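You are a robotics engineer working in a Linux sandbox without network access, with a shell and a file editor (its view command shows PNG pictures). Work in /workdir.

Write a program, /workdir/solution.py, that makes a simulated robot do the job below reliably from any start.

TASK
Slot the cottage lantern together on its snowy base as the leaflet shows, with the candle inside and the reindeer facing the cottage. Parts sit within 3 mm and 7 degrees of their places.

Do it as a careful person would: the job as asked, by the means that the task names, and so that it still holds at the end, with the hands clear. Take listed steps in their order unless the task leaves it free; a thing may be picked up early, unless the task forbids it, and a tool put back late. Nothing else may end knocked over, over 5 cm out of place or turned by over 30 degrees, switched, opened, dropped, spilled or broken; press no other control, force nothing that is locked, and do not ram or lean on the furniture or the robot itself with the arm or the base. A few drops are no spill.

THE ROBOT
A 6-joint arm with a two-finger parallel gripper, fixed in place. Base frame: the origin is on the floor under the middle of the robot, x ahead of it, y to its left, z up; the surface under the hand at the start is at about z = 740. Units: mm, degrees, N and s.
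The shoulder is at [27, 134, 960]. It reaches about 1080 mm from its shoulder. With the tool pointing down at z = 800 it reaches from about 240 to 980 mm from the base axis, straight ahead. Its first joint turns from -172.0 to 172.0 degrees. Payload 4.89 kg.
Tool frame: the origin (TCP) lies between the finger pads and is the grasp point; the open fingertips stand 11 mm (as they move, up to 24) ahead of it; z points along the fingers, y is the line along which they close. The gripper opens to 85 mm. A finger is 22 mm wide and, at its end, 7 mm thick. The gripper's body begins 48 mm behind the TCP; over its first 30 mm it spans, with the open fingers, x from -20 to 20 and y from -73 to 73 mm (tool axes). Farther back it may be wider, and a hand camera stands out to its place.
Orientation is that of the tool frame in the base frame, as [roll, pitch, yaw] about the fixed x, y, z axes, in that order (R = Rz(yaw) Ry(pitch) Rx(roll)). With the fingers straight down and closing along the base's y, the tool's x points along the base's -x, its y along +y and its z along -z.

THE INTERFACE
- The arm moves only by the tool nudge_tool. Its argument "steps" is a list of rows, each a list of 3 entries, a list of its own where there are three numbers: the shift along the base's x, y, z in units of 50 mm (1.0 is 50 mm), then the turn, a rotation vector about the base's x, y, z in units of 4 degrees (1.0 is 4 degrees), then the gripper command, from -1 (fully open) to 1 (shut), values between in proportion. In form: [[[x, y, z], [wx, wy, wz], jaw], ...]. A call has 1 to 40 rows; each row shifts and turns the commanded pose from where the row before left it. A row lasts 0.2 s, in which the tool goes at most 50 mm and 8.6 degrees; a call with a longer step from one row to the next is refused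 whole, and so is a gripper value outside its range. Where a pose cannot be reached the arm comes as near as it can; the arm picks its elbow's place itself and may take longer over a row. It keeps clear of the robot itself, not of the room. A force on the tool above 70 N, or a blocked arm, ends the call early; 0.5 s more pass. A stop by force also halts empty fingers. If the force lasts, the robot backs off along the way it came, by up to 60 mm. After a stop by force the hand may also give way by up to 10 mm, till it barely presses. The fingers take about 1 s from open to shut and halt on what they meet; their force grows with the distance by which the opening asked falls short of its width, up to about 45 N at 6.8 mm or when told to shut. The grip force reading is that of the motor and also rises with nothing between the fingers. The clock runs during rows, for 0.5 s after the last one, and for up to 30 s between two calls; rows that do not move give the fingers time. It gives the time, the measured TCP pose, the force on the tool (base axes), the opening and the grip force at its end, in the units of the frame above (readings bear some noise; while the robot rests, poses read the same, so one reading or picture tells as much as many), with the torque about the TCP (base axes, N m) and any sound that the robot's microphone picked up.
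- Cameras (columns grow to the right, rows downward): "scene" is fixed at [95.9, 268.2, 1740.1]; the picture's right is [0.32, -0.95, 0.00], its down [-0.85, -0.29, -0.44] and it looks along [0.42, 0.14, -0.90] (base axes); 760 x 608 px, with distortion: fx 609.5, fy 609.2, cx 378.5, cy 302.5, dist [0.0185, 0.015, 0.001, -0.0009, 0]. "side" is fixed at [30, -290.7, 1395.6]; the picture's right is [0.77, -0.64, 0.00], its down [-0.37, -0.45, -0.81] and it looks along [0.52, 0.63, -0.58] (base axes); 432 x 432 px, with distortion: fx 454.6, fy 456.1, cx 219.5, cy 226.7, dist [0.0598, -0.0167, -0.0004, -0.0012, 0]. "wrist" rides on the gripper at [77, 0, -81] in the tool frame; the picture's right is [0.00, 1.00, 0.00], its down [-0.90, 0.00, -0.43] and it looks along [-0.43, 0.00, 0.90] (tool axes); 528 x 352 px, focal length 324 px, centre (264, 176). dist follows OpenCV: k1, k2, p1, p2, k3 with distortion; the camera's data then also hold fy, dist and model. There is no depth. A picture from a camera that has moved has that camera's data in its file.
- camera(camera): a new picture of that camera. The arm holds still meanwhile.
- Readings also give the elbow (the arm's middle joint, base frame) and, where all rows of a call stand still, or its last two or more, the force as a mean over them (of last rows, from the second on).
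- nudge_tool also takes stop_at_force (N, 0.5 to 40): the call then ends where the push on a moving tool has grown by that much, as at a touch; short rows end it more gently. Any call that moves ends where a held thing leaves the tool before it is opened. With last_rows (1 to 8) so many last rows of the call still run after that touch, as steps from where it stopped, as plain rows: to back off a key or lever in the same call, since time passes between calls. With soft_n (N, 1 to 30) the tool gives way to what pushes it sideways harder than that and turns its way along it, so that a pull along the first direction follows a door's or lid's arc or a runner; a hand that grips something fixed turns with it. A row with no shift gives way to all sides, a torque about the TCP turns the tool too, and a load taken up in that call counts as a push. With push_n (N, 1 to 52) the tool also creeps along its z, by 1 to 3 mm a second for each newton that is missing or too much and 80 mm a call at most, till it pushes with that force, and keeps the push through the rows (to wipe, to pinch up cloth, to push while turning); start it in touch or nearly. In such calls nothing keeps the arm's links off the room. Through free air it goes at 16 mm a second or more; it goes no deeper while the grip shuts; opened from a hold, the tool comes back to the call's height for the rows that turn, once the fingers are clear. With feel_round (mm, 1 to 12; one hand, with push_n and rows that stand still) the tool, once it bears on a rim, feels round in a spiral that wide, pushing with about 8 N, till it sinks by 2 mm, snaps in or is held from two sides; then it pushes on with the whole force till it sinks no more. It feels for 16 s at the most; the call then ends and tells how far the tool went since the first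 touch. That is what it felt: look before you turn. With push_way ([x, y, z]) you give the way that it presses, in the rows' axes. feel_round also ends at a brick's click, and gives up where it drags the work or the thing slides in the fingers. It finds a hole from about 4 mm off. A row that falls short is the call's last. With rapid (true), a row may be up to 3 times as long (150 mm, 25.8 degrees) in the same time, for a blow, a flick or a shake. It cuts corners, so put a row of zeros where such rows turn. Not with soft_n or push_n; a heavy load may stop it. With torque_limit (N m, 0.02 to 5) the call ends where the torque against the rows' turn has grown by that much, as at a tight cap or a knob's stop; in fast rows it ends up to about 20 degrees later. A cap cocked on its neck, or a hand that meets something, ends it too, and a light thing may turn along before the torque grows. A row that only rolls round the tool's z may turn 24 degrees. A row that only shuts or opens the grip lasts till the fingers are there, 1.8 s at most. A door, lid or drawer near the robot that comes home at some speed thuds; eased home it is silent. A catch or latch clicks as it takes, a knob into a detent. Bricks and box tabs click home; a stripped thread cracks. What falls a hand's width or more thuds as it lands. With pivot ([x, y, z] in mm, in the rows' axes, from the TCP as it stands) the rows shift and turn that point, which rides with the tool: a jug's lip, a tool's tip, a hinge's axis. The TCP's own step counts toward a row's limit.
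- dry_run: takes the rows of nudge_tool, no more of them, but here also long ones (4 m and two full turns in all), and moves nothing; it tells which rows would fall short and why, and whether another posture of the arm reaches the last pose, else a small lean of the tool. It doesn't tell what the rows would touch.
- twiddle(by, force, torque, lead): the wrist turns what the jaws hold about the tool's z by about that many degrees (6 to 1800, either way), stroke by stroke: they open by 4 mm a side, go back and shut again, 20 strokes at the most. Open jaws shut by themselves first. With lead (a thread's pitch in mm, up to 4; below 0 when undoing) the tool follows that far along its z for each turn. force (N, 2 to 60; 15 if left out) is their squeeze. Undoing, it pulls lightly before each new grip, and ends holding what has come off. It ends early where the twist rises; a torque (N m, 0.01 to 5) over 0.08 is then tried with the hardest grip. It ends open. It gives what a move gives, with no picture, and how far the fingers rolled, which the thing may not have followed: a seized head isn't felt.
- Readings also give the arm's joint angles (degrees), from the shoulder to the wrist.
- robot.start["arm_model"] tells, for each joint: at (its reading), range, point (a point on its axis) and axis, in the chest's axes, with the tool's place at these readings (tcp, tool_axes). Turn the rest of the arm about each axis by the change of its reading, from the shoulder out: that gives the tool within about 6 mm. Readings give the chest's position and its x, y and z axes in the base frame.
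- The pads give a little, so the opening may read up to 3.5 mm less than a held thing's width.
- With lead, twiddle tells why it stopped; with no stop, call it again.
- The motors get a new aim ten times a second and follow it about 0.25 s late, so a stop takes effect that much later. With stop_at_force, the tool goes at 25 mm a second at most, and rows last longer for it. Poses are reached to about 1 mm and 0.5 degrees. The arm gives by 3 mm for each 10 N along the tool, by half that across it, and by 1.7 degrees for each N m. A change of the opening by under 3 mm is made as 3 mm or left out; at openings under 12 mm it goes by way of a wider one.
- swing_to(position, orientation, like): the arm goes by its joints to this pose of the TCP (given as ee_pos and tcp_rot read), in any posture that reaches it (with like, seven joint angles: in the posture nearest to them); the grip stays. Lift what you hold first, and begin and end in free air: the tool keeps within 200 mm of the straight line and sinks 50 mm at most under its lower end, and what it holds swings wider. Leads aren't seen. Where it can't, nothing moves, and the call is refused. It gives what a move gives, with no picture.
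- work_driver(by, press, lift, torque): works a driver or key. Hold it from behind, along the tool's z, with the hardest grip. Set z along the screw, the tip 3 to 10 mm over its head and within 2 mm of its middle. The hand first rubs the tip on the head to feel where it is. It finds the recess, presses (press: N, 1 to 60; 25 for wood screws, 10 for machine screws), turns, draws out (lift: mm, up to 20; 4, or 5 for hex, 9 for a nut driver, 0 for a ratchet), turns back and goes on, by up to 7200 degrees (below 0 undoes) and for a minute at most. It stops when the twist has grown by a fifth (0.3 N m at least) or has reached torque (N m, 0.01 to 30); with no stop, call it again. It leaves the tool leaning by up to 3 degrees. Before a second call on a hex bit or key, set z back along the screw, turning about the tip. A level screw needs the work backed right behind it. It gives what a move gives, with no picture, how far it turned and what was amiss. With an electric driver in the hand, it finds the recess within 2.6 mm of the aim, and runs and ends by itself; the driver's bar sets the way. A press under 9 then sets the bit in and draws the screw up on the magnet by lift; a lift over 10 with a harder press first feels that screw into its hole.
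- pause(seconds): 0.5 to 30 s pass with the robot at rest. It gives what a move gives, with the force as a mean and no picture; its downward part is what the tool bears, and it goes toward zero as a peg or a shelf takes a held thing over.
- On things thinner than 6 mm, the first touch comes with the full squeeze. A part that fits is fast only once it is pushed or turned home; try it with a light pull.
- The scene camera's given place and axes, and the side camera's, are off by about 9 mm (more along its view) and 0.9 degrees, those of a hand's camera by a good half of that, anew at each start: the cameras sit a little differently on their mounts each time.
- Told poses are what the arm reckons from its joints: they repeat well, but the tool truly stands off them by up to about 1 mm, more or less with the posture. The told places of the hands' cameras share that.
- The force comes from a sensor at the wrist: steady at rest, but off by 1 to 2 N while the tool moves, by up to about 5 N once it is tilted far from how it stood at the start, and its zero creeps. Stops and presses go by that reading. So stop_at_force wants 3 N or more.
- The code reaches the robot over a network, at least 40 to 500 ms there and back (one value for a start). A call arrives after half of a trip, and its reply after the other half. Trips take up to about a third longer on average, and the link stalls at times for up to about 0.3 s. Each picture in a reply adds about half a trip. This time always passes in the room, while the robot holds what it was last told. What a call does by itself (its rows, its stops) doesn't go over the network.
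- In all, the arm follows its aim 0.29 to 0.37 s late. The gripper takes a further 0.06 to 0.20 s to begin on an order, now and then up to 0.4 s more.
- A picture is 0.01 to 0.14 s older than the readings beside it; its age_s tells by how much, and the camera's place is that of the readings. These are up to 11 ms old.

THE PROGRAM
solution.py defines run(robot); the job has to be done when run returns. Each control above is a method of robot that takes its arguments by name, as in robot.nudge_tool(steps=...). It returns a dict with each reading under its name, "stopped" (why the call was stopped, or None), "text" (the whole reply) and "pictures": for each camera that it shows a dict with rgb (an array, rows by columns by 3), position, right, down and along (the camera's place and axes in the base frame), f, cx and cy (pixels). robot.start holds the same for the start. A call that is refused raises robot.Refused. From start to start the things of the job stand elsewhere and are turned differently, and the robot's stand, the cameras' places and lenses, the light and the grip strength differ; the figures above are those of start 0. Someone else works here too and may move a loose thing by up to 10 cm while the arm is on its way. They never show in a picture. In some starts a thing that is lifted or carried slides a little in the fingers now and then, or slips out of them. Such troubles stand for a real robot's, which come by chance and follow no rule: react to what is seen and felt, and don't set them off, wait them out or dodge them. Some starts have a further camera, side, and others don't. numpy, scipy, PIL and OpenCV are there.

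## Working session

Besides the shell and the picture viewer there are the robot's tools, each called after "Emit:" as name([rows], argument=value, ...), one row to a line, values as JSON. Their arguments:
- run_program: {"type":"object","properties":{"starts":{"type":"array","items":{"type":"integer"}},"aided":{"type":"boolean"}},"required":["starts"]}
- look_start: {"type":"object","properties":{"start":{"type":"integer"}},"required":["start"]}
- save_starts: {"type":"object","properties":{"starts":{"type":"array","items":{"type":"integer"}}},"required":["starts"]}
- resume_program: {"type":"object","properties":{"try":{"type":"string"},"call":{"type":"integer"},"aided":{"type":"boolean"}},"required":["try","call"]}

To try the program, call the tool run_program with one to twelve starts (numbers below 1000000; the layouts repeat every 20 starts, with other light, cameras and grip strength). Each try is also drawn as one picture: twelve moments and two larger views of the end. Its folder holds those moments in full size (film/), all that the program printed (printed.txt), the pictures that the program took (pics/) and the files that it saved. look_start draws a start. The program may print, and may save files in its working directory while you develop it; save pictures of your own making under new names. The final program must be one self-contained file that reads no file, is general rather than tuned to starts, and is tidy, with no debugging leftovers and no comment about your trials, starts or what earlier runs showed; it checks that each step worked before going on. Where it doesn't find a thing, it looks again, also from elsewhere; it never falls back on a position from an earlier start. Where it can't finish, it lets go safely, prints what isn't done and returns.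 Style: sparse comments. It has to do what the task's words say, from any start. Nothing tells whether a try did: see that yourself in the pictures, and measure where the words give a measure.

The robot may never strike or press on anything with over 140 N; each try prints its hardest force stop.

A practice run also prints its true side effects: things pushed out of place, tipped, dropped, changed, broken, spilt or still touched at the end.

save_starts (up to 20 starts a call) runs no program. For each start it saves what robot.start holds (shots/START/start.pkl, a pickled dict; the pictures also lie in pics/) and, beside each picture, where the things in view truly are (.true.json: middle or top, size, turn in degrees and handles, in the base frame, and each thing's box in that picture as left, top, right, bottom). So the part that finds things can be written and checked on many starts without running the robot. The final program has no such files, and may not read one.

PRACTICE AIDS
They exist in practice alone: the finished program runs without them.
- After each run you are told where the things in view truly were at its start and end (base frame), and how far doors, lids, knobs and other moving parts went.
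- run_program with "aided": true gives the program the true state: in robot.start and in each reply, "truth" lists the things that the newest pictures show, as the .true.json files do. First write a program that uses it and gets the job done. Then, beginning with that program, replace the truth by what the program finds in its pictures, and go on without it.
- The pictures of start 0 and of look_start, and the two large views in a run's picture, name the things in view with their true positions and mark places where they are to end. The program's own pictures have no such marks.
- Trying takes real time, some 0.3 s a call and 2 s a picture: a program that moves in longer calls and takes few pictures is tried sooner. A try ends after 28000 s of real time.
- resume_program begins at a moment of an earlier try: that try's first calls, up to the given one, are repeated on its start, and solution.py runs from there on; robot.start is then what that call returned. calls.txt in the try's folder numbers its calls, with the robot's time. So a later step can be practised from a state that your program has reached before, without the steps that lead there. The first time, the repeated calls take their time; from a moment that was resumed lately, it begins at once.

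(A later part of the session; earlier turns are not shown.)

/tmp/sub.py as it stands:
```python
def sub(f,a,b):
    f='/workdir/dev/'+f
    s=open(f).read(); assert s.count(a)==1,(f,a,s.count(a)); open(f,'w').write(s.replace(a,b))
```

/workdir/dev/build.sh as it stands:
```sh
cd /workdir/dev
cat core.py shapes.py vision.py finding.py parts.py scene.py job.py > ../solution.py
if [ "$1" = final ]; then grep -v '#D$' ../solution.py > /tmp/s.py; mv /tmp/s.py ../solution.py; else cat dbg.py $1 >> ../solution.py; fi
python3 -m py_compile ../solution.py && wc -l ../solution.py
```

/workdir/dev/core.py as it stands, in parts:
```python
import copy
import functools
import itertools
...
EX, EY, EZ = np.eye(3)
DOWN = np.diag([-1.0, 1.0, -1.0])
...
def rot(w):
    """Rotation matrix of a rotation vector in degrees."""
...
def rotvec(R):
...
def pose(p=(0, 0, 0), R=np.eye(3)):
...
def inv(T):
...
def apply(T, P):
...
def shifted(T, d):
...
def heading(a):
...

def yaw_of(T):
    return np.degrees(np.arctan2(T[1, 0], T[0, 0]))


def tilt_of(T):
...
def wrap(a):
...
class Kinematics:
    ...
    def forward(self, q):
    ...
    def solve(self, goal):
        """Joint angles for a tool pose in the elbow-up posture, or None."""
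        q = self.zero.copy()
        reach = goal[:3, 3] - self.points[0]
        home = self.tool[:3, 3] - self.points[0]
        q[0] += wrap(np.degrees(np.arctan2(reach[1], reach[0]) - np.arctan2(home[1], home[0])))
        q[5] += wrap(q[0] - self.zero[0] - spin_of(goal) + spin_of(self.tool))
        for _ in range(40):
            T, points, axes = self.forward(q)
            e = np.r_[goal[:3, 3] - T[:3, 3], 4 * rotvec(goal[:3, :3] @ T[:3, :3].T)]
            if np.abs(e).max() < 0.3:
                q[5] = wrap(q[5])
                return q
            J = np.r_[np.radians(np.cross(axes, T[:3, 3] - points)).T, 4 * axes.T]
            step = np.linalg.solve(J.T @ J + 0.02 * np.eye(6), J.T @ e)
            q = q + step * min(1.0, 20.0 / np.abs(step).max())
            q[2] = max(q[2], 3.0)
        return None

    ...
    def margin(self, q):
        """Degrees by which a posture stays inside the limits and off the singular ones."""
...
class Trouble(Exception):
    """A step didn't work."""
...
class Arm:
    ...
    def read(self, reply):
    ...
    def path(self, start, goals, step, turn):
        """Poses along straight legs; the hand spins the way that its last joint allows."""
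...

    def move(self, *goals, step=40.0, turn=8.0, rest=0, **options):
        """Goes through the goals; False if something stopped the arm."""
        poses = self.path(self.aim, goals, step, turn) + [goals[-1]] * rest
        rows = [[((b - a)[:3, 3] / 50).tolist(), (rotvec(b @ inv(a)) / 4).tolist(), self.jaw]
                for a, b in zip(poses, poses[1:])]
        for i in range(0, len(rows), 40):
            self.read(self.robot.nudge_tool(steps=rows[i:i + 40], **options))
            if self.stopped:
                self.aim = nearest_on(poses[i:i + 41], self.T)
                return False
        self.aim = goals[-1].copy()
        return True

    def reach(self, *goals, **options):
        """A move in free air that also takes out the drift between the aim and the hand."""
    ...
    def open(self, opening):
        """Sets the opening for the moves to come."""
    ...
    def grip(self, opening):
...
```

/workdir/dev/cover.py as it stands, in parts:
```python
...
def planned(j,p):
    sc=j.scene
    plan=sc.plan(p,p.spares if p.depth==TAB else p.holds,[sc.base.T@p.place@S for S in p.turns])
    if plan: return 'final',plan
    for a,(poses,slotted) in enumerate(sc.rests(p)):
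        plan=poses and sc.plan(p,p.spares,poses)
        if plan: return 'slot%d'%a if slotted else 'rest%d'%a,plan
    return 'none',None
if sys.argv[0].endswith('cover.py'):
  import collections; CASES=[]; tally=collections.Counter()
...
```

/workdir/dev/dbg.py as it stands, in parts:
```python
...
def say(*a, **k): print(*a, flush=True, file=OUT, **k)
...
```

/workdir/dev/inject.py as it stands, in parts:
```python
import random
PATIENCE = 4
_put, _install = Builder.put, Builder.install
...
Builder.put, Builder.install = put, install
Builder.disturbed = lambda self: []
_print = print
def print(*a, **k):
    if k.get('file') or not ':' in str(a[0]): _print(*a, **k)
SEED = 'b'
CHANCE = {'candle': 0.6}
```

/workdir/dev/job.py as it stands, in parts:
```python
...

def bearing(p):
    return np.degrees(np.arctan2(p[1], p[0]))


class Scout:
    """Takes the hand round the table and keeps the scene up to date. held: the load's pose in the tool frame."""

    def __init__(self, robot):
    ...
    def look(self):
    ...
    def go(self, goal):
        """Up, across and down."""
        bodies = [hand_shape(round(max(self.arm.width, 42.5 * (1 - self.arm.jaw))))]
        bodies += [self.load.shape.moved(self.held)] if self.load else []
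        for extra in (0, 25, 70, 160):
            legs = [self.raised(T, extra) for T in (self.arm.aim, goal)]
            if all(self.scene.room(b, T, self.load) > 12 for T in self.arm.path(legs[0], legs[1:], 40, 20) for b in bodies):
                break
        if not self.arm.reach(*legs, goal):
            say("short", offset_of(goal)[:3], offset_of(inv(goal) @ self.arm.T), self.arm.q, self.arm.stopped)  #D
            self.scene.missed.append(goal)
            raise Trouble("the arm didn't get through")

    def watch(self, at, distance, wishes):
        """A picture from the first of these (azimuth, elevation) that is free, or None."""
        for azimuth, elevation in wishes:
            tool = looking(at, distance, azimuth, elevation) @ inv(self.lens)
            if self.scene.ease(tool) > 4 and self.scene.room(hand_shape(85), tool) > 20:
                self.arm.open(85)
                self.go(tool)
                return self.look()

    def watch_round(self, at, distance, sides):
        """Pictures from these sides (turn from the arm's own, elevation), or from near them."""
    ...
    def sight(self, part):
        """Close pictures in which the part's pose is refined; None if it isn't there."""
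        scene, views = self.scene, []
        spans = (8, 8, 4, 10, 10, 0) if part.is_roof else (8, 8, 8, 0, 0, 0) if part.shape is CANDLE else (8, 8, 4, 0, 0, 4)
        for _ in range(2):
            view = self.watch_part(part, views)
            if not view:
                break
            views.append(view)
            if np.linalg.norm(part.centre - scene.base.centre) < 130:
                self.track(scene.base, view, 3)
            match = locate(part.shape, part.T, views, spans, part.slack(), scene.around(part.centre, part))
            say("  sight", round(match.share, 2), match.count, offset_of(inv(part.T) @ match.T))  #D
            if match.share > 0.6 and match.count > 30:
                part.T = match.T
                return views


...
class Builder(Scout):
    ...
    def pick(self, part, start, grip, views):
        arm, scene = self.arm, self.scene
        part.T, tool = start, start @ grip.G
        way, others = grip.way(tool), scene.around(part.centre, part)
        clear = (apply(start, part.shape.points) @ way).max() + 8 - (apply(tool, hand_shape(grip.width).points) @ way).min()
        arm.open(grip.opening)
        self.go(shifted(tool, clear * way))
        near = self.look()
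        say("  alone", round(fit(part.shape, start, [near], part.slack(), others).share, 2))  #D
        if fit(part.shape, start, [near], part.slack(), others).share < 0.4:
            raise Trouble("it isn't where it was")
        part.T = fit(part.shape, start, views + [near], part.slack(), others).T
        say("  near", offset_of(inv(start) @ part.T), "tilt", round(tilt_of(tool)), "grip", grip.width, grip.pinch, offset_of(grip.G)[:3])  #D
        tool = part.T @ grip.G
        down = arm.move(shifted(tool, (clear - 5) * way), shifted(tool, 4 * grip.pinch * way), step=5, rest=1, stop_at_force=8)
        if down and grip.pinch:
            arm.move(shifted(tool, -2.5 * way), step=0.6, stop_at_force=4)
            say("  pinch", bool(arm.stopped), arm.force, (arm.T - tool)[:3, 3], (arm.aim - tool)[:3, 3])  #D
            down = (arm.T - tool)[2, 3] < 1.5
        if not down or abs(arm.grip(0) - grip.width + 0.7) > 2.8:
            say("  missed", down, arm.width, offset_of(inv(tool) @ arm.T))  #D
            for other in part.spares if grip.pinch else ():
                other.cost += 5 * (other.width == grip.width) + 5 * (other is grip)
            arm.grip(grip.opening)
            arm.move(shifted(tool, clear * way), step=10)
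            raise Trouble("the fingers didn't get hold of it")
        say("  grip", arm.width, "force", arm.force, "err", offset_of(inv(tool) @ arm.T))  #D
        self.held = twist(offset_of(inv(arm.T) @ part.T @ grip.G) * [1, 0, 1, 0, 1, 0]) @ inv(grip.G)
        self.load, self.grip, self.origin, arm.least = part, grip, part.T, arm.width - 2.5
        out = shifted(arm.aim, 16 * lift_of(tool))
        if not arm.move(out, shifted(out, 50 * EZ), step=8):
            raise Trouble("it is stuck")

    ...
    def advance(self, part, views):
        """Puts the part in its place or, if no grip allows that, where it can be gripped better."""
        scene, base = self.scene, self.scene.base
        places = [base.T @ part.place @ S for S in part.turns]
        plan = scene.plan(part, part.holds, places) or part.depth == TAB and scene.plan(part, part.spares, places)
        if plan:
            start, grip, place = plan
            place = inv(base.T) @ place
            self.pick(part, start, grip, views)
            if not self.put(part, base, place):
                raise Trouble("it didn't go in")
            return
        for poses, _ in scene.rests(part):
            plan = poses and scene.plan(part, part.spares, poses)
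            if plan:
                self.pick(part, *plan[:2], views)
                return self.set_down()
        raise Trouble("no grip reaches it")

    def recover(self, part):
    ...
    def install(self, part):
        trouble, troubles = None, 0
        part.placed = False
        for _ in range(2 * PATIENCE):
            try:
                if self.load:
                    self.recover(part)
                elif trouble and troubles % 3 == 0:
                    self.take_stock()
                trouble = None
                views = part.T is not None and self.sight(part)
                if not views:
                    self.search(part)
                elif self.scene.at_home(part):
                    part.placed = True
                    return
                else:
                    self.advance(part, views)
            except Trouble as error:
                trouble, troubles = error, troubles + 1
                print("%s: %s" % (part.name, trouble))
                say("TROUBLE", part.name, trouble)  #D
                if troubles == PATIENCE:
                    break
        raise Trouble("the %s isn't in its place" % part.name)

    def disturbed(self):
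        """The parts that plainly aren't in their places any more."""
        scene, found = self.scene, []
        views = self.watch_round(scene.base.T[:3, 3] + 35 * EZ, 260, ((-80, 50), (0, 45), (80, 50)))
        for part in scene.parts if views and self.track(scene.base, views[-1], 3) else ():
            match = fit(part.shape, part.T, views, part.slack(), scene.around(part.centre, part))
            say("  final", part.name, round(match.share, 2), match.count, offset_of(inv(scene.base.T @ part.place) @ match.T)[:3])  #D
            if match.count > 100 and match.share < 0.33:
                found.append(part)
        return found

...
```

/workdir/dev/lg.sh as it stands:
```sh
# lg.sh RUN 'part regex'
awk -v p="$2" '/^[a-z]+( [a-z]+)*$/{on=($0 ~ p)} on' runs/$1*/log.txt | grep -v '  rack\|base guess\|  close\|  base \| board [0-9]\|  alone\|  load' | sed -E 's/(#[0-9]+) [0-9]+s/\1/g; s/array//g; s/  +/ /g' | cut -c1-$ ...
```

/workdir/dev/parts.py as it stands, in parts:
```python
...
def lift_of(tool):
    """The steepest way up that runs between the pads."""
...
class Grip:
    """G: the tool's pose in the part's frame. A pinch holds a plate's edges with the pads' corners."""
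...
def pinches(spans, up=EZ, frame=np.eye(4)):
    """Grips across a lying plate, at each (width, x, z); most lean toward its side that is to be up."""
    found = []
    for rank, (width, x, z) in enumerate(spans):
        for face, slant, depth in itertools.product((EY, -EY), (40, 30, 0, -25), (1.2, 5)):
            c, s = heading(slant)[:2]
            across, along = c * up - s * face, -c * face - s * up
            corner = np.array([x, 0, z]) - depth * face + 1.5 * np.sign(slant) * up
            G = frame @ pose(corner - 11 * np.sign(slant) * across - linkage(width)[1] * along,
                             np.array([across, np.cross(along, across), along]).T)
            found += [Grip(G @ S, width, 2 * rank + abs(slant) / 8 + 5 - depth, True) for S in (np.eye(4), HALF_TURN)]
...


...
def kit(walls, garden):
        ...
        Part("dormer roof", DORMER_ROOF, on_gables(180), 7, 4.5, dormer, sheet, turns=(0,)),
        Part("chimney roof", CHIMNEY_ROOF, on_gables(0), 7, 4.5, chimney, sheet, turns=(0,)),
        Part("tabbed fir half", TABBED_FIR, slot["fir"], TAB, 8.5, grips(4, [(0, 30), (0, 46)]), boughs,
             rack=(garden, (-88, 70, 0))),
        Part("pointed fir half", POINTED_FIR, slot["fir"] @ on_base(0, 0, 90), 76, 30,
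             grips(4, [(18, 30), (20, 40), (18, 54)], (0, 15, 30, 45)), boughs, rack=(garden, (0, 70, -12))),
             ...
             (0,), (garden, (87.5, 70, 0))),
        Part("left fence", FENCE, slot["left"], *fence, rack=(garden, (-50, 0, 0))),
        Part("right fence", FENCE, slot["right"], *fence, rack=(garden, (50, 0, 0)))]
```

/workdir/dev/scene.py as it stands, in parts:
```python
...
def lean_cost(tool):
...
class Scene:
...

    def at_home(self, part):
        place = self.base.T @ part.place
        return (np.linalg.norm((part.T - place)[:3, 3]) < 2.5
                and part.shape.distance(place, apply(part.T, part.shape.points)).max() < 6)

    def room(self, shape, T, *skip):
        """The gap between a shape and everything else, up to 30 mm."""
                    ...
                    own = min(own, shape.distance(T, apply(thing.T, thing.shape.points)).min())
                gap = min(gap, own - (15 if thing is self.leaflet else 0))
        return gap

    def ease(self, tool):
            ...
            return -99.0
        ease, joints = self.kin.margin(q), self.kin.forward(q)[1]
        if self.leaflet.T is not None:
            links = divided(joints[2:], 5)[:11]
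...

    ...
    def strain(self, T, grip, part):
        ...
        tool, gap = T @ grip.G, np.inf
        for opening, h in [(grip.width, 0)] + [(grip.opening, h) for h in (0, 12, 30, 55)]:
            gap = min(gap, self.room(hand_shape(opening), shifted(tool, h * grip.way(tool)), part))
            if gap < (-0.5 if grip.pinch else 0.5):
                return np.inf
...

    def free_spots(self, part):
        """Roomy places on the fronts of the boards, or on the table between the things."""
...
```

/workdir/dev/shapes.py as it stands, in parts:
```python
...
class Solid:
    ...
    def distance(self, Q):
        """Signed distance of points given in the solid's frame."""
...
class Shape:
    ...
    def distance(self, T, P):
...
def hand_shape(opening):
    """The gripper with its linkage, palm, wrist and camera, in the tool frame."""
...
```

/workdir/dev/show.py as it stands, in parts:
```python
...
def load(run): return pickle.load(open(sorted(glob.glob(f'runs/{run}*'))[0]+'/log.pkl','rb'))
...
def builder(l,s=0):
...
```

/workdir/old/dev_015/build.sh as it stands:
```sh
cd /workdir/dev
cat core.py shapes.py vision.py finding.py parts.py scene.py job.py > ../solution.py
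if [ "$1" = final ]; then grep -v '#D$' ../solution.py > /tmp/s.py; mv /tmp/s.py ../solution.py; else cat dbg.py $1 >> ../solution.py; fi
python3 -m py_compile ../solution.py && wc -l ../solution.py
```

View /workdir/v/a.jpg

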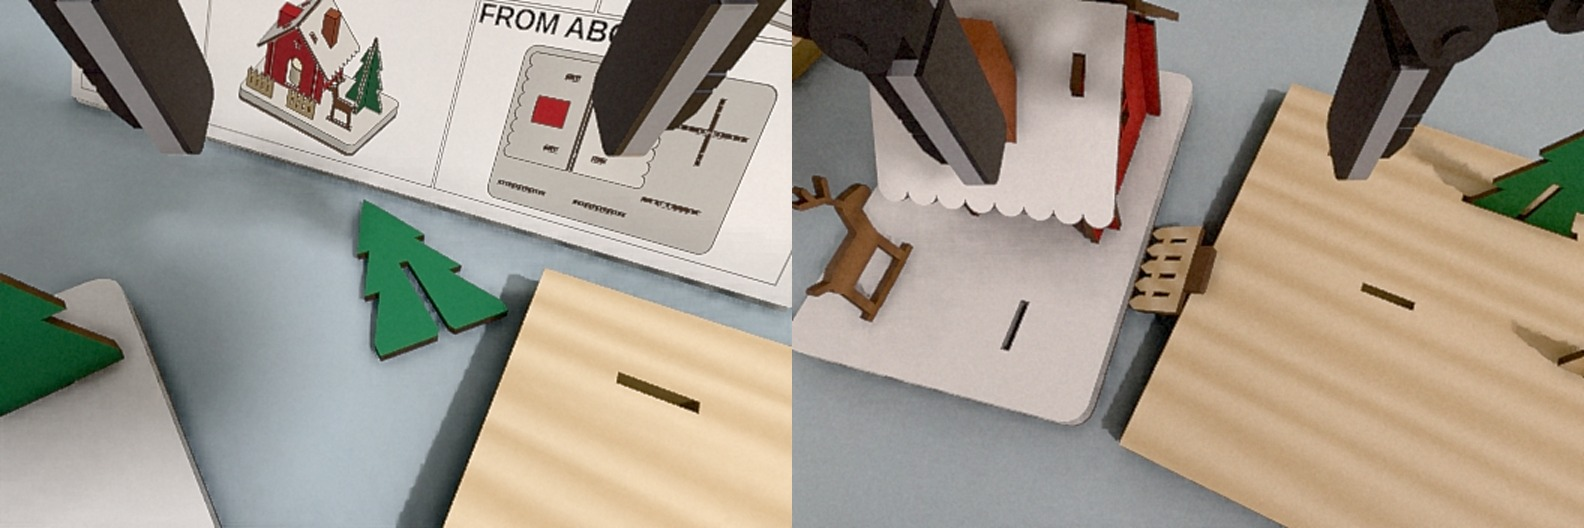

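```bash
cd /workdir; cat > /tmp/e.py <<'E'
exec(open('/tmp/sub.py').read())
sub('parts.py','(40, 30, 0, -25), (1.2, 5)','(60, 40, 30, 0, -25, -50), (1.2, 5)')
sub('parts.py','''            corner = np.array([x, 0, z]) - depth * face + 1.5 * np.sign(slant) * up
''','''            corner = np.array([x, 0, z]) - depth * face + (slant and (depth + 1) / np.tan(np.radians(2 * slant))) * up
''')
sub('core.py','''    def move(self, *goals, step=40.0, turn=8.0, rest=0, **options):
        """Goes through the goals; False if something stopped the arm."""
        poses = self.path(self.aim, goals, step, turn) + [goals[-1]] * rest
        rows = [[((b - a)[:3, 3] / 50).tolist(), (rotvec(b @ inv(a)) / 4).tolist(), self.jaw]
                for a, b in zip(poses, poses[1:])]
''','''    def rows(self, poses):
        return [[((b - a)[:3, 3] / 50).tolist(), (rotvec(b @ inv(a)) / 4).tolist(), self.jaw] for a, b in zip(poses, poses[1:])]

    def meets_itself(self, *goals):
        return "robot's body" in self.robot.dry_run(steps=self.rows(self.path(self.aim, goals, 100, 25))[:40])["text"]

    def move(self, *goals, step=40.0, turn=8.0, rest=0, **options):
        """Goes through the goals; False if something stopped the arm."""
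        poses = self.path(self.aim, goals, step, turn) + [goals[-1]] * rest
        rows = self.rows(poses)
''')
sub('scene.py','''        ease, joints = self.kin.margin(q), self.kin.forward(q)[1]
''','''        joints = self.kin.forward(q)[1]
        ease = min(self.kin.margin(q), np.linalg.norm(joints[3:, :2], axis=1).min() / 14 - 12)
''')
sub('scene.py','gap = min(gap, own - (15 if thing is self.leaflet else 0))','gap = min(gap, own - (8 if thing is self.leaflet else 0))')
sub('scene.py','''        for opening, h in [(grip.width, 0)] + [(grip.opening, h) for h in (0, 12, 30, 55)]:
            gap = min(gap, self.room(hand_shape(opening), shifted(tool, h * grip.way(tool)), part))
''','''        for i, (back, up) in enumerate(((0, 0), (0, 0), (12, 0), (30, 0), (55, 0), (55, 30), (55, 60))):
            hand = hand_shape(grip.opening if i else grip.width)
            gap = min(gap, self.room(hand, shifted(tool, back * grip.way(tool) + up * EZ), part))
''')
sub('scene.py','''    def free_spots(self, part):''','''    def way_out(self, part, grip):
        """The first shift of a gripped part: upward, or aside where something overhangs it."""
        tool = part.T @ grip.G

        def merit(d):
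            route = [d / 2] * (d[2] < 10) + [d + h * EZ for h in range(0, 110, 15)]
            return min(min(3, self.room(part.shape, shifted(part.T, s), part), self.room(hand_shape(grip.width), shifted(tool, s), part))
                       for s in route) - 0.02 * np.linalg.norm(d)

        up = 16 * lift_of(tool)
        return up if merit(up) > 1 else max([up] + [8 * EZ + d * heading(a) for d in (15, 40) for a in range(0, 360, 45)], key=merit)

    def stroke(self, part, length):
        """A push with the shut fingers toward where a grip has room: the hand's first pose and the direction."""
        hand, P = hand_shape(0), apply(part.T, part.shape.points)
        handy = sorted(part.spares, key=lambda g: g.cost + lean_cost(part.T @ g.G))[:40:3]

        def merit(way):
            T = shifted(part.T, length * way)
            free = min(self.room(part.shape, shifted(part.T, k * length * way + 4 * EZ), part) for k in (0.25, 0.6, 1))
            gripping = max(self.room(hand_shape(g.opening), T @ g.G, part) for g in handy)
            return 4 * min(free, 0) + min(gripping, 2) + 0.2 * self.room(part.shape, shifted(T, 30 * EZ), part)

        leans = [np.zeros(3)] + [k * heading(a) for k in (20, 40) for a in range(0, 360, 60)]
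        for way in sorted(map(heading, range(0, 360, 20)), key=merit, reverse=True)[:9]:
            axes = np.array([way, np.cross(EZ, way), EZ])
            Q = (P - part.centre) @ axes.T
            for aside, lean, yaw in itertools.product((0, 14, -14, 28, -28), leans, range(0, 360, 90)):
                band = Q[np.abs(Q[:, 1] - aside) < 7]
                if len(band):
                    R = rot(lean) @ rot(EZ * (bearing(way) + yaw)) @ DOWN
                    H = hand.points @ (axes @ R).T
                    tip = H[H[:, 2] < H[:, 2].min() + 10]
                    rear = band[band[:, 0] < band[:, 0].min() + 3]
                    at = np.array([rear[:, 0].min() - 6 - tip[:, 0].max(), aside - tip[:, 1].mean(), rear[:, 2].max() - 3.3 - tip[:, 2].min()])
                    tool = pose(part.centre + at @ axes, R)
                    route = [k * way for k in (0, length + 6, length / 2)] + [h * EZ + k * way for h in (30, 60) for k in (0, length)]
                    if (all(self.room(hand, shifted(tool, d), part) > 0.3 for d in route)
                            and min(hand.distance(shifted(tool, h * EZ), P).min() for h in (0, 20, 40)) > 2 and self.ease(tool) > 0):
                        return tool, way
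        raise Trouble("neither a grip nor a push reaches it")

    def free_spots(self, part):''')
sub('job.py','''def bearing(p):
    return np.degrees(np.arctan2(p[1], p[0]))


''','')
sub('core.py','''def yaw_of(T):
    return np.degrees(np.arctan2(T[1, 0], T[0, 0]))
''','''def bearing(p):
    return np.degrees(np.arctan2(p[1], p[0]))


def yaw_of(T):
    return bearing(T[:3, 0])
''')
sub('core.py','''        reach = goal[:3, 3] - self.points[0]
        home = self.tool[:3, 3] - self.points[0]
        q[0] += wrap(np.degrees(np.arctan2(reach[1], reach[0]) - np.arctan2(home[1], home[0])))
''','''        q[0] += wrap(bearing(goal[:3, 3] - self.points[0]) - bearing(self.tool[:3, 3] - self.points[0]))
''')
sub('job.py','''        if not self.arm.reach(*legs, goal):
''','''        if self.arm.meets_itself(*legs, goal) or not self.arm.reach(*legs, goal):
''')
sub('job.py','''                self.arm.open(85)
                self.go(tool)
                return self.look()
''','''                self.arm.open(85)
                with contextlib.suppress(Trouble):
                    self.go(tool)
                    return self.look()
''')
sub('core.py','import copy\n','import contextlib\nimport copy\n')
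sub('job.py','''        arm.open(grip.opening)
        self.go(''','''        clear = max(clear, 55 * grip.pinch)
        arm.open(grip.opening)
        self.go(''')
sub('job.py','''        if not down or abs(arm.grip(0) - grip.width + 0.7) > 2.8:
''','''        shut = grip.width - 4.5 if grip.pinch else 0
        if not down or abs(arm.grip(shut) - grip.width + 0.4) > 2.5:
''')
sub('job.py','''        self.load, self.grip, self.origin, arm.least = part, grip, part.T, arm.width - 2.5
        out = shifted(arm.aim, 16 * lift_of(tool))
''','''        self.load, self.grip, self.origin, arm.least = part, grip, part.T, max(arm.width - 2.5, shut + 1)
        out = shifted(arm.aim, scene.way_out(part, grip))
        say("  out", (out - arm.aim)[:3, 3])  #D
''')
sub('job.py','''        raise Trouble("no grip reaches it")
''','''        self.nudge(part)

    def nudge(self, part, length=45):
        """Pushes a part out of a corner."""
        arm = self.arm
        tool, way = self.scene.stroke(part, length)
        arm.open(0)
        self.go(shifted(tool, 60 * EZ))
        if arm.move(tool, step=4, stop_at_force=5) or (arm.T - tool)[2, 3] < 2:
            arm.move(shifted(arm.aim, (length + 6) * way), step=3, stop_at_force=6)
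        say("  nudge", way, round(tilt_of(tool)), (arm.T - tool)[:3, 3], bool(arm.stopped))  #D
        part.T = shifted(part.T, way * (way @ (arm.T - tool)[:3, 3] - 6))
        arm.move(shifted(arm.aim, -4 * way), shifted(arm.aim, 60 * EZ - 4 * way), step=10)
''')
sub('job.py','''            if match.count > 100 and match.share < 0.33:
''','''            if match.count > 100 and (match.share < (0.65 if part.is_roof else 0.33) or not scene.at_home(part, match.T)):
''')
sub('scene.py','''    def at_home(self, part):
        place = self.base.T @ part.place
        return (np.linalg.norm((part.T - place)[:3, 3]) < 2.5
                and part.shape.distance(place, apply(part.T, part.shape.points)).max() < 6)
''','''    def at_home(self, part, T):
        place = self.base.T @ part.place
        return np.linalg.norm((T - place)[:3, 3]) < 2.5 and part.shape.distance(place, apply(T, part.shape.points)).max() < 6
''')
sub('job.py','self.scene.at_home(part):','self.scene.at_home(part, part.T):')
sub('job.py','spans = (8, 8, 4, 10, 10, 0) if part.is_roof','spans = (8, 8, 4, 10, 10, 0) if part.is_roof')
sub('inject.py','Builder.disturbed = lambda self: []\n','''_disturbed = Builder.disturbed
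Builder.disturbed = lambda self: _disturbed(self) if all(p.placed for p in self.scene.parts) else []
''')
sub('cover.py',"    return 'none',None","""    try: tool,way=sc.stroke(p,45); return 'push',None
    except Trouble: return 'none',None""")
E
python3 /tmp/e.py; bash dev/build.sh inject.py; cat > /tmp/n.py <<'E'
__file__='x'; import sys; sys.argv=['x']
exec(open('/workdir/dev/cover.py').read())
L=load('016_start4'); j=builder(L[142],4); t0=time.time(); print(planned(j,j.P['pointed fir half'])[0],time.time()-t0)
j=builder(L[118],4); p=j.P['chimney roof']; G=L[119]['G']; print(j.scene.way_out(p,Grip(G,80,pinch=True)))
B=load('016_start13'); i=[k for k,x in enumerate(B) if x['tag']=='sight' and k>262][1]; j=builder(B[i],13); t0=time.time(); print(planned(j,j.P['left fence'])[0],time.time()-t0)
for f in sorted(glob.glob('/tmp/cases_*.pkl')):
  for run,n,T,kind in pickle.load(open(f,'rb')):
    if kind!='none': continue
    L=load(run); l=next(l for l in L if l['load']=='candle'); l['placed']=[]; j=builder(l,int(run.split('start')[1])%20); p=j.P[n]
    for q in j.scene.parts[:j.scene.parts.index(p)]: q.placed,q.T=True,j.scene.base.T@q.place
    p.T=T; t0=time.time(); print(n,planned(j,p)[0],round(time.time()-t0),flush=True)
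E
OMP_NUM_THREADS=1 timeout 570 python3 /tmp/n.py
```

```text
1721 ../solution.py
rest2 2.7701263427734375Traceback (most recent call last):
  File "/tmp/n.py", line 4, in <module>
    j=builder(L[118],4); p=j.P['chimney roof']; G=L[119]['G']; print(j.scene.way_out(p,Grip(G,80,pinch=True)))
                                                                     ~~~~~~~~~~~~~~~^^^^^^^^^^^^^^^^^^^^^^^^^
  File "scene.py", line 128, in way_out
  File "scene.py", line 123, in merit
TypeError: can't multiply sequence by non-int of type 'numpy.bool'
```

```bash
cd /workdir; sed -i 's|route = \[d / 2\] \* (d\[2\] < 10) + \[d + h \* EZ for h in range(0, 110, 15)\]|route = ([d / 2] if d[2] < 10 else []) + [d + h * EZ for h in range(0, 110, 15)]|' dev/scene.py; OMP_NUM_THREADS=1 timeout 570 python3 /tmp/n.py
```

```text
rest2 2.65327525138855
[15.  0.  8.]
rest2 7.662786960601807
tabbed fir half push 5
tabbed fir half push 5
reindeer push 8
left wall push 9
right wall push 8
window gable push 3
left wall push 14
tabbed fir half push 9
tabbed fir half rest2 5
tabbed fir half push 15
pointed fir half push 7
reindeer push 3
```

```bash
cd /workdir; grep -B3 -A6 "isn't where" runs/016_start3/log.txt | cut -c1-160; bash dev/lg.sh 016_start13 'right fence' | head -30; grep -h ' board [01]' runs/016*/log.txt | sed 's/.*s  *//' | awk '{print $3}' | sort -n | tr '\n' ' '; echo; grep -h 'seat (' runs/016*/log.txt | awk '{print $2 $3}' | sort | uniq -c; grep -h '  pinch' runs/016*/log.txt
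```

```text
  seat (0, 0) [27.8  0.4 -0.1  0.1  0.1  0.1] -> [-1.   0.5 -0.2  0.1  0.1  0.1] F [-0.5 -2.  -1.8] True
#59 558s   sight 0.9 386 [ 0.  -0.9 -1.2  0.4  0.2  0.7]
#60 568s   alone 0.34
TROUBLE left wall it isn't where it was
#61 576s   sight 0.91 382 [-0.2 -0.1  0.   0.1  0.   0.1]
#62 587s   alone 0.94
  near [-1.2  1.4  0.8 -0.   0.  -0.3] tilt 45 grip 4 False [43.   0.  46.8]
  grip 3.9 force [ 0.4  0.4 -0.9] err [ 0.3  0.2 -0.1 -0.   0.1 -0. ]
#63 596s   rest 2 True (array([679.6, 435. , 743.3,  -0. ,  -0. , -90. ]), 45)
#64 602s   wall board 0.9 223 [ 0.  -0.3  0.3 -0.   0.  -0. ]
--
pointed fir half
#125 1188s   sight 0.75 235 [-0.4  0.8  0.  -0.1 -0.1 -3. ]
#126 1195s   alone 0.4
TROUBLE pointed fir half it isn't where it was
#127 1200s   sight 0.84 234 [ 0.1 -1.3  0.1 -0.4  0.3  4.5]
#128 1207s   alone 0.78
  near [ 0.3  0.7 -0.2  0.5 -0.2 -1. ] tilt 1 grip 4 False [18.   0.  66.4]
  grip 3.9 force [-0.9 -1.2  1.1] err [ 0.5  0.2 -0.1 -0.1  0.1  0.3]
#129 1218s   base 0.99 178 [ 0.5 -0.1  0.1 -0.  -0.   0.1]
#130 1224s   base 0.97 148 [-0.1  0.1  0.  -0.  -0.  -0.1]
right fence
#289 sight 0.93 270 [-0.1 -0.3 -0. -0.3 -0.2 -0.1]
 near [-0.1 -0.1 -0.1 0.2 0. 0.1] tilt 15 grip 47 False [ 0. 2.5 27.3]
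 grip 46.8 force [-0.5 -0.2 -0.6] err [ 0.4 -0.5 -0.2 0.2 0. 0.2]
INJECT right fence 14 76
TROUBLE right fence it slipped out of the fingers
#291 #292 #293 spot [624. 21. 747.8] right fence 0.39/594
 spot [ 591. -159. 747.8] right fence 0.44/381
 spot [587.3 -84.7 747.8] right fence 0.00/0
 spot [587.3 -84.7 792.8] right fence 0.00/0
 spot [587.3 -84.7 832.8] right fence 0.00/0
#302 #303 #304 spot [600. 219. 747.8] tabbed fir half 0.33/668 right fence 0.29/428
#305 #306 spot [660. 33. 747.8] tabbed fir half 0.00/0 right fence 0.34/357
#307 #308 #309 spot [519. 39. 747.8] tabbed fir half 0.37/613 right fence 0.62/525
#310 #311 #312 spot [582. 339. 747.8] tabbed fir half 0.38/516 right fence 0.31/532
#313 #314 #315 spot [678. -78. 747.8] tabbed fir half 0.00/0 right fence 0.00/0
#316 #317 #318 spot [ 594. -162. 747.8] tabbed fir half 0.38/732 right fence 0.20/602
#319 #320 #321 spot [681. 513. 747.8] tabbed fir half 0.37/449 right fence 0.33/447
TROUBLE right fence it wasn't found
#330 #331 #332 spot [594. 213. 747.8] tabbed fir half 0.35/379 right fence 0.00/0
#333 #334 #335 spot [666. 33. 747.8] tabbed fir half 0.49/619 right fence 0.00/0
#336 #337 #338 spot [528. 42. 747.8] tabbed fir half 0.47/767 right fence 0.88/697
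 found right fence [536.2 38.2 755.4 1.2 1.2 -91.6] 1 ('err', ([ 0.2, 0. , -0.5]), 2)
#339 #340 #341 spot [678. -75. 747.8] tabbed fir half 0.00/0
#342 #343 #344 spot [681. 519. 747.8] tabbed fir half 0.43/612
#345 #346 #347 spot [528. 447. 747.8] tabbed fir half 0.00/0
#348 #349 #350 spot [630. 372. 747.8] tabbed fir half 0.40/607
 sight 0.87 299 [ 0.4 0.3 0. -0. -0.2 -0. ]
 near [ 0.2 0.5 0.1 -0.1 -0.1 0.1] tilt 15 grip 47 False [ 0. 2.5 30.3]
 grip 46.8 force [ 0.2 -0.6 -1.3] err [ 0. -0.3 0.1 -0.3 -0. 0.1]
0.79 0.79 0.81 0.83 0.85 0.88 0.89 0.89 0.9 0.9 0.91 0.91 0.92 0.93 0.93 0.93 0.94 0.94 0.95 0.95 0.95 0.95 0.96 0.96 0.96 0.96 0.97 0.97 0.97 0.97 0.97 0.97 0.97 0.98 0.98 0.99 0.99 1.0 1.0 
      1 (-1.5,-0.8)
      1 (-1.5,0)
      3 (0,-0.8)
      1 (0,-1.6)
     54 (0,0)
      4 (0,0.8)
      1 (0,1.6)
      8 (0,4)
      2 (1.5,0)
      1 (1.5,0.8)
      1 (3,0)
  pinch False [-1.3 -0.5  2.1] [ 0.7  1.1 -1.1] [ 0.5  1.8 -1.6]
  pinch False [-0.3 -1.4  3.8] [ 0.3  1.8 -2. ] [-1.   1.3 -1.9]
  pinch False [-1.1 -1.1  0.9] [ 1.6  0.4 -1.8] [ 1.4  0.8 -1.9]
  pinch False [-0.7 -0.2  0.1] [-0.1 -0.4 -2.7] [ 0.1  0.5 -2.5]
  pinch False [-1.2 -0.8  1.6] [-0.3  0.2 -2. ] [-0.7  1.1 -2.1]
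  pinch False [ 1.6 -0.8 -1.4] [-0.6 -2.  -2.3] [ 0.1 -1.6 -1.9]
  pinch False [ 0.9 -0.2 -0.3] [-0.3 -1.3 -1.7] [ 0.2 -1.6 -1.9]
  pinch False [ 0.  -1.3  0. ] [ 0.5  1.6 -1.7] [ 0.   1.6 -1.9]
  pinch False [ 0.1 -1.9  1.8] [-0.3  1.8 -1.6] [-0.4  1.5 -1.9]
  pinch True [-0.3 -0.6 -1.3] [ 2.1  0.2 -1.7] [ 1.6 -0.1 -1.9]
  pinch False [-0.9 -0.3  0. ] [-1.3  0.9 -2.1] [-1.2  0.3 -2.1]
  pinch False [ 1.   2.3 -0.5] [ 2.7 -0.7 -2.2] [ 1.5 -0.6 -1.9]
  pinch False [0.3 0.4 0.4] [-1.3 -1.  -2.4] [-0.7 -0.8 -2.3]
  pinch False [0.6 0.7 0.2] [-0.9 -1.3 -2. ] [-0.7 -0.8 -2.3]
  pinch False [1.  2.1 0.4] [ 0.8 -0.2 -2.1] [ 0.3 -0.5 -2.4]
  pinch False [-0.5  3.7  0.5] [ 0.3  1.  -2. ] [-0.   1.2 -2.2]
  pinch False [0.1 2.4 1.2] [ 0.3 -0.1 -2.3] [-0.   0.  -2.5]
  pinch False [-1.8 -0.4  4.5] [-0.2  1.6 -1.6] [ 0.   1.2 -2.2]
```

```bash
cd /workdir; python3 - <<'E'
exec(open('/tmp/sub.py').read())
sub('job.py','arm.move(shifted(tool, -2.5 * way), step=0.6, stop_at_force=4)','arm.move(shifted(tool, -2.2 * EZ), step=0.6, stop_at_force=4)')
sub('inject.py',"SEED = 'b'","SEED = 'c'")
sub('inject.py',"PATIENCE = 4","PATIENCE = 5")
sub('inject.py',"CHANCE = {'candle': 0.6}","CHANCE = {'candle': 0.8}")
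E
bash dev/build.sh inject.py
```

```text
1721 ../solution.py
```

Emit:
run_program(starts=[2,6,7,10,14,17], aided=true)

```text
start 2: the program ran to its end; ended at 2186 s after 1029 calls; force stops 0; side effects: none; picture: runs/018_start2/film.png
truly, at the start (base frame, mm): snowy base middle [570.0, 295.0, 748.0], turned -9.0 degrees; battery candle middle [711.0, -37.0, 758.0], turned -100.0 degrees; door gable middle [634.0, 585.0, 796.0], turned -79.0 degrees; window gable middle [610.0, 713.0, 796.0], turned -79.0 degrees; side wall middle [559.0, 703.0, 772.0], turned -79.0 degrees; side wall middle [582.0, 576.0, 772.0], turned -79.0 degrees; dormer roof middle [442.0, 703.0, 766.0], turned 83.0 degrees; chimney roof middle [413.0, 547.0, 766.0], turned -4.0 degrees; tabbed fir half middle [630.0, 96.0, 787.0], turned -94.0 degrees; pointed fir half middle [624.0, 8.0, 789.0], turned -94.0 degrees; reindeer middle [618.0, -77.0, 783.0], turned -94.0 degrees; picket fence middle [558.0, 63.0, 764.0], turned -94.0 degrees; picket fence middle [551.0, -37.0, 764.0], turned -94.0 degrees; garden board middle [554.0, 13.0, 747.0], turned -94.0 degrees
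truly, at the end (base frame, mm): snowy base middle [570.0, 295.0, 748.0], turned -9.0 degrees; battery candle middle [542.0, 318.0, 770.0], turned -146.0 degrees; door gable middle [536.0, 286.0, 797.0], turned 171.0 degrees; window gable middle [547.0, 349.0, 797.0], turned -10.0 degrees; side wall middle [581.0, 575.0, 785.0], turned 85.0 degrees; side wall middle [504.0, 324.0, 785.0], turned 81.0 degrees; dormer roof middle [504.0, 324.0, 832.0], turned -9.0 degrees; chimney roof middle [628.0, 439.0, 748.0], turned -12.0 degrees; tabbed fir half middle [641.0, 312.0, 788.0], turned 170.0 degrees; pointed fir half middle [641.0, 312.0, 802.0], turned -100.0 degrees; reindeer middle [622.0, 247.0, 784.0], turned -9.0 degrees; picket fence middle [492.0, 251.0, 765.0], turned -9.0 degrees; picket fence middle [565.0, 239.0, 765.0], turned -9.0 degrees; garden board middle [558.0, 13.0, 747.0], turned -95.0 degrees; cottage lantern leaflet middle [864.0, 320.0, 873.0], turned -84.0 degrees
FAILED right wall
FAILED chimney roof
placed 10 clock 2184

start 6: the program ran to its end; ended at 3439 s after 1645 calls; force stops 0; side effects: none; picture: runs/018_start6/film.png
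truly, at the start (base frame, mm): snowy base middle [629.0, 248.0, 748.0], turned 179.0 degrees; battery candle middle [549.0, -98.0, 781.0], turned -178.0 degrees; door gable middle [728.0, 539.0, 796.0], turned -86.0 degrees; window gable middle [720.0, 669.0, 796.0], turned -86.0 degrees; side wall middle [668.0, 665.0, 772.0], turned -86.0 degrees; side wall middle [676.0, 536.0, 772.0], turned -86.0 degrees; dormer roof middle [545.0, 694.0, 766.0], turned -69.0 degrees; chimney roof middle [551.0, 512.0, 772.0], turned 112.0 degrees; tabbed fir half middle [709.0, 93.0, 787.0], turned -84.0 degrees; pointed fir half middle [717.0, 5.0, 789.0], turned -84.0 degrees; reindeer middle [726.0, -80.0, 783.0], turned -84.0 degrees; picket fence middle [643.0, 48.0, 764.0], turned -84.0 degrees; picket fence middle [653.0, -52.0, 764.0], turned -84.0 degrees; garden board middle [648.0, -2.0, 747.0], turned -84.0 degrees
truly, at the end (base frame, mm): snowy base middle [630.0, 248.0, 748.0], turned 179.0 degrees; battery candle middle [662.0, 230.0, 770.0], turned -31.0 degrees; door gable middle [662.0, 262.0, 797.0], turned -1.0 degrees; window gable middle [661.0, 198.0, 797.0], turned 179.0 degrees; side wall middle [677.0, 536.0, 785.0], turned -87.0 degrees; side wall middle [699.0, 229.0, 785.0], turned 89.0 degrees; dormer roof middle [700.0, 230.0, 832.0], turned 179.0 degrees; chimney roof middle [619.0, 232.0, 837.0], turned 179.0 degrees; tabbed fir half middle [562.0, 221.0, 788.0], turned -1.0 degrees; pointed fir half middle [869.0, 10.0, 742.0], turned -180.0 degrees; reindeer middle [571.0, 286.0, 784.0], turned 179.0 degrees; picket fence middle [700.0, 303.0, 765.0], turned -1.0 degrees; picket fence middle [626.0, 304.0, 765.0], turned 179.0 degrees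; wall board middle [643.0, 599.0, 747.0], turned -86.0 degrees; cottage lantern leaflet middle [964.0, 339.0, 873.0], turned -88.0 degrees; garden board middle [648.0, -2.0, 747.0], turned -84.0 degrees
FAILED right wall
FAILED pointed fir half
placed 10 clock 3437

start 7: the program ran to its end; ended at 1497 s after 727 calls; force stops 0; side effects: none; picture: runs/018_start7/film.png
truly, at the start (base frame, mm): snowy base middle [625.0, 182.0, 748.0], turned 156.0 degrees; battery candle middle [860.0, -172.0, 758.0], turned 92.0 degrees; door gable middle [782.0, 492.0, 796.0], turned -82.0 degrees; window gable middle [764.0, 620.0, 796.0], turned -82.0 degrees; side wall middle [712.0, 613.0, 772.0], turned -82.0 degrees; side wall middle [730.0, 484.0, 772.0], turned -82.0 degrees; dormer roof middle [603.0, 583.0, 766.0], turned -126.0 degrees; chimney roof middle [649.0, 472.0, 772.0], turned -82.0 degrees; tabbed fir half middle [760.0, -3.0, 787.0], turned -88.0 degrees; pointed fir half middle [762.0, -91.0, 789.0], turned -88.0 degrees; reindeer middle [764.0, -176.0, 783.0], turned -88.0 degrees; picket fence middle [691.0, -43.0, 764.0], turned -88.0 degrees; picket fence middle [693.0, -143.0, 764.0], turned -88.0 degrees; garden board middle [692.0, -93.0, 747.0], turned -88.0 degrees
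truly, at the end (base frame, mm): snowy base middle [625.0, 182.0, 748.0], turned 156.0 degrees; battery candle middle [1073.0, -176.0, 758.0], turned 86.0 degrees; door gable middle [660.0, 181.0, 797.0], turned -24.0 degrees; window gable middle [634.0, 123.0, 797.0], turned 157.0 degrees; side wall middle [612.0, 168.0, 786.0], turned -114.0 degrees; side wall middle [682.0, 137.0, 785.0], turned 66.0 degrees; dormer roof middle [682.0, 137.0, 832.0], turned 156.0 degrees; chimney roof middle [608.0, 169.0, 837.0], turned 156.0 degrees; tabbed fir half middle [552.0, 184.0, 788.0], turned -24.0 degrees; pointed fir half middle [552.0, 183.0, 802.0], turned 66.0 degrees; reindeer middle [586.0, 241.0, 784.0], turned 156.0 degrees; picket fence middle [712.0, 205.0, 765.0], turned -24.0 degrees; picket fence middle [644.0, 234.0, 765.0], turned 156.0 degrees; wall board middle [692.0, 545.0, 747.0], turned -82.0 degrees; cottage lantern leaflet middle [1006.0, 246.0, 873.0], turned -90.0 degrees
FAILED candle
placed 11 clock 1495

start 10: the program ran to its end; ended at 2359 s after 1015 calls; force stops 0; side effects: none; picture: runs/018_start10/film.png
truly, at the start (base frame, mm): snowy base middle [539.0, 266.0, 748.0], turned 45.0 degrees; battery candle middle [647.0, -125.0, 781.0], turned 154.0 degrees; door gable middle [632.0, 485.0, 796.0], turned -90.0 degrees; window gable middle [632.0, 615.0, 796.0], turned -90.0 degrees; side wall middle [580.0, 615.0, 772.0], turned -90.0 degrees; side wall middle [580.0, 485.0, 772.0], turned -90.0 degrees; dormer roof middle [486.0, 650.0, 766.0], turned 18.0 degrees; chimney roof middle [395.0, 470.0, 757.0], turned -177.0 degrees; tabbed fir half middle [608.0, 64.0, 787.0], turned -90.0 degrees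; pointed fir half middle [608.0, -24.0, 789.0], turned -90.0 degrees; reindeer middle [608.0, -109.0, 783.0], turned -90.0 degrees; picket fence middle [538.0, 26.0, 764.0], turned -90.0 degrees; picket fence middle [538.0, -74.0, 764.0], turned -90.0 degrees; garden board middle [538.0, -24.0, 747.0], turned -90.0 degrees
truly, at the end (base frame, mm): snowy base middle [539.0, 266.0, 748.0], turned 45.0 degrees; battery candle middle [503.0, 256.0, 770.0], turned 22.0 degrees; door gable middle [526.0, 234.0, 797.0], turned 46.0 degrees; window gable middle [481.0, 279.0, 797.0], turned 46.0 degrees; side wall middle [530.0, 284.0, 785.0], turned 135.0 degrees; side wall middle [477.0, 229.0, 785.0], turned 135.0 degrees; dormer roof middle [327.0, 266.0, 750.0], turned -60.0 degrees; chimney roof middle [533.0, 286.0, 837.0], turned 45.0 degrees; tabbed fir half middle [566.0, 334.0, 788.0], turned 45.0 degrees; pointed fir half middle [566.0, 334.0, 802.0], turned 135.0 degrees; reindeer middle [607.0, 282.0, 784.0], turned 45.0 degrees; picket fence middle [529.0, 177.0, 765.0], turned -135.0 degrees; picket fence middle [581.0, 230.0, 765.0], turned 45.0 degrees; cottage lantern leaflet middle [859.0, 267.0, 873.0], turned -106.0 degrees; garden board middle [537.0, -24.0, 747.0], turned -90.0 degrees; wall board middle [548.0, 550.0, 747.0], turned -90.0 degrees
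FAILED dormer roof
placed 11 clock 2357

start 14: the program ran to its end; ended at 2740 s after 1115 calls; force stops 0; side effects: none; picture: runs/018_start14/film.png
truly, at the start (base frame, mm): snowy base middle [599.0, 219.0, 748.0], turned 3.0 degrees; battery candle middle [593.0, -86.0, 781.0], turned 40.0 degrees; door gable middle [720.0, 532.0, 796.0], turned -93.0 degrees; window gable middle [727.0, 662.0, 796.0], turned -93.0 degrees; side wall middle [675.0, 665.0, 772.0], turned -93.0 degrees; side wall middle [668.0, 535.0, 772.0], turned -93.0 degrees; dormer roof middle [597.0, 654.0, 766.0], turned -29.0 degrees; chimney roof middle [586.0, 538.0, 772.0], turned -93.0 degrees; tabbed fir half middle [737.0, 37.0, 787.0], turned -96.0 degrees; pointed fir half middle [727.0, -50.0, 789.0], turned -96.0 degrees; reindeer middle [718.0, -135.0, 783.0], turned -96.0 degrees; picket fence middle [663.0, 7.0, 764.0], turned -96.0 degrees; picket fence middle [652.0, -92.0, 764.0], turned -96.0 degrees; garden board middle [658.0, -43.0, 747.0], turned -96.0 degrees
truly, at the end (base frame, mm): snowy base middle [600.0, 219.0, 748.0], turned 3.0 degrees; battery candle middle [567.0, 236.0, 770.0], turned -10.0 degrees; door gable middle [568.0, 203.0, 797.0], turned 3.0 degrees; window gable middle [565.0, 268.0, 797.0], turned 3.0 degrees; side wall middle [605.0, 237.0, 785.0], turned 93.0 degrees; side wall middle [529.0, 234.0, 786.0], turned 93.0 degrees; dormer roof middle [528.0, 233.0, 832.0], turned 3.0 degrees; chimney roof middle [609.0, 238.0, 837.0], turned 3.0 degrees; tabbed fir half middle [666.0, 251.0, 788.0], turned 3.0 degrees; pointed fir half middle [666.0, 251.0, 802.0], turned -87.0 degrees; reindeer middle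 [661.0, 184.0, 784.0], turned 3.0 degrees; picket fence middle [533.0, 160.0, 765.0], turned -177.0 degrees; picket fence middle [607.0, 163.0, 765.0], turned -177.0 degrees; garden board middle [657.0, -43.0, 747.0], turned -96.0 degrees; cottage lantern leaflet middle [972.0, 225.0, 873.0], turned -96.0 degrees
placed 12 clock 2737

start 17: the program ran to its end; ended at 3383 s after 1626 calls; force stops 0; side effects: cottage light on the floor; picture: runs/018_start17/film.png
truly, at the start (base frame, mm): snowy base middle [566.0, 342.0, 748.0], turned 178.0 degrees; battery candle middle [532.0, -70.0, 781.0], turned -120.0 degrees; door gable middle [671.0, 562.0, 796.0], turned -94.0 degrees; window gable middle [681.0, 691.0, 796.0], turned -94.0 degrees; side wall middle [629.0, 695.0, 772.0], turned -94.0 degrees; side wall middle [619.0, 566.0, 772.0], turned -94.0 degrees; dormer roof middle [473.0, 701.0, 762.0], turned 180.0 degrees; chimney roof middle [518.0, 564.0, 772.0], turned -144.0 degrees; tabbed fir half middle [674.0, 132.0, 787.0], turned -89.0 degrees; pointed fir half middle [675.0, 44.0, 789.0], turned -89.0 degrees; reindeer middle [677.0, -41.0, 783.0], turned -89.0 degrees; picket fence middle [604.0, 93.0, 764.0], turned -89.0 degrees; picket fence middle [606.0, -7.0, 764.0], turned -89.0 degrees
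truly, at the end (base frame, mm): snowy base middle [566.0, 342.0, 748.0], turned 178.0 degrees; battery candle middle [567.0, 491.0, 18.0], turned 136.0 degrees; door gable middle [599.0, 355.0, 797.0], turned 177.0 degrees; window gable middle [597.0, 291.0, 797.0], turned -2.0 degrees; side wall middle [560.0, 325.0, 785.0], turned -92.0 degrees; side wall middle [620.0, 565.0, 785.0], turned 175.0 degrees; dormer roof middle [636.0, 322.0, 832.0], turned 178.0 degrees; chimney roof middle [555.0, 326.0, 837.0], turned 178.0 degrees; tabbed fir half middle [498.0, 317.0, 788.0], turned 177.0 degrees; pointed fir half middle [638.0, 718.0, 769.0], turned -148.0 degrees; reindeer middle [509.0, 383.0, 784.0], turned 177.0 degrees; picket fence middle [648.0, 383.0, 758.0], turned -154.0 degrees; picket fence middle [607.0, -7.0, 764.0], turned -89.0 degrees; cottage lantern leaflet middle [923.0, 390.0, 873.0], turned -103.0 degrees; wall board middle [599.0, 632.0, 747.0], turned -95.0 degrees
FAILED candle
FAILED left wall
FAILED pointed fir half
FAILED left fence
placed 7 clock 3381
```

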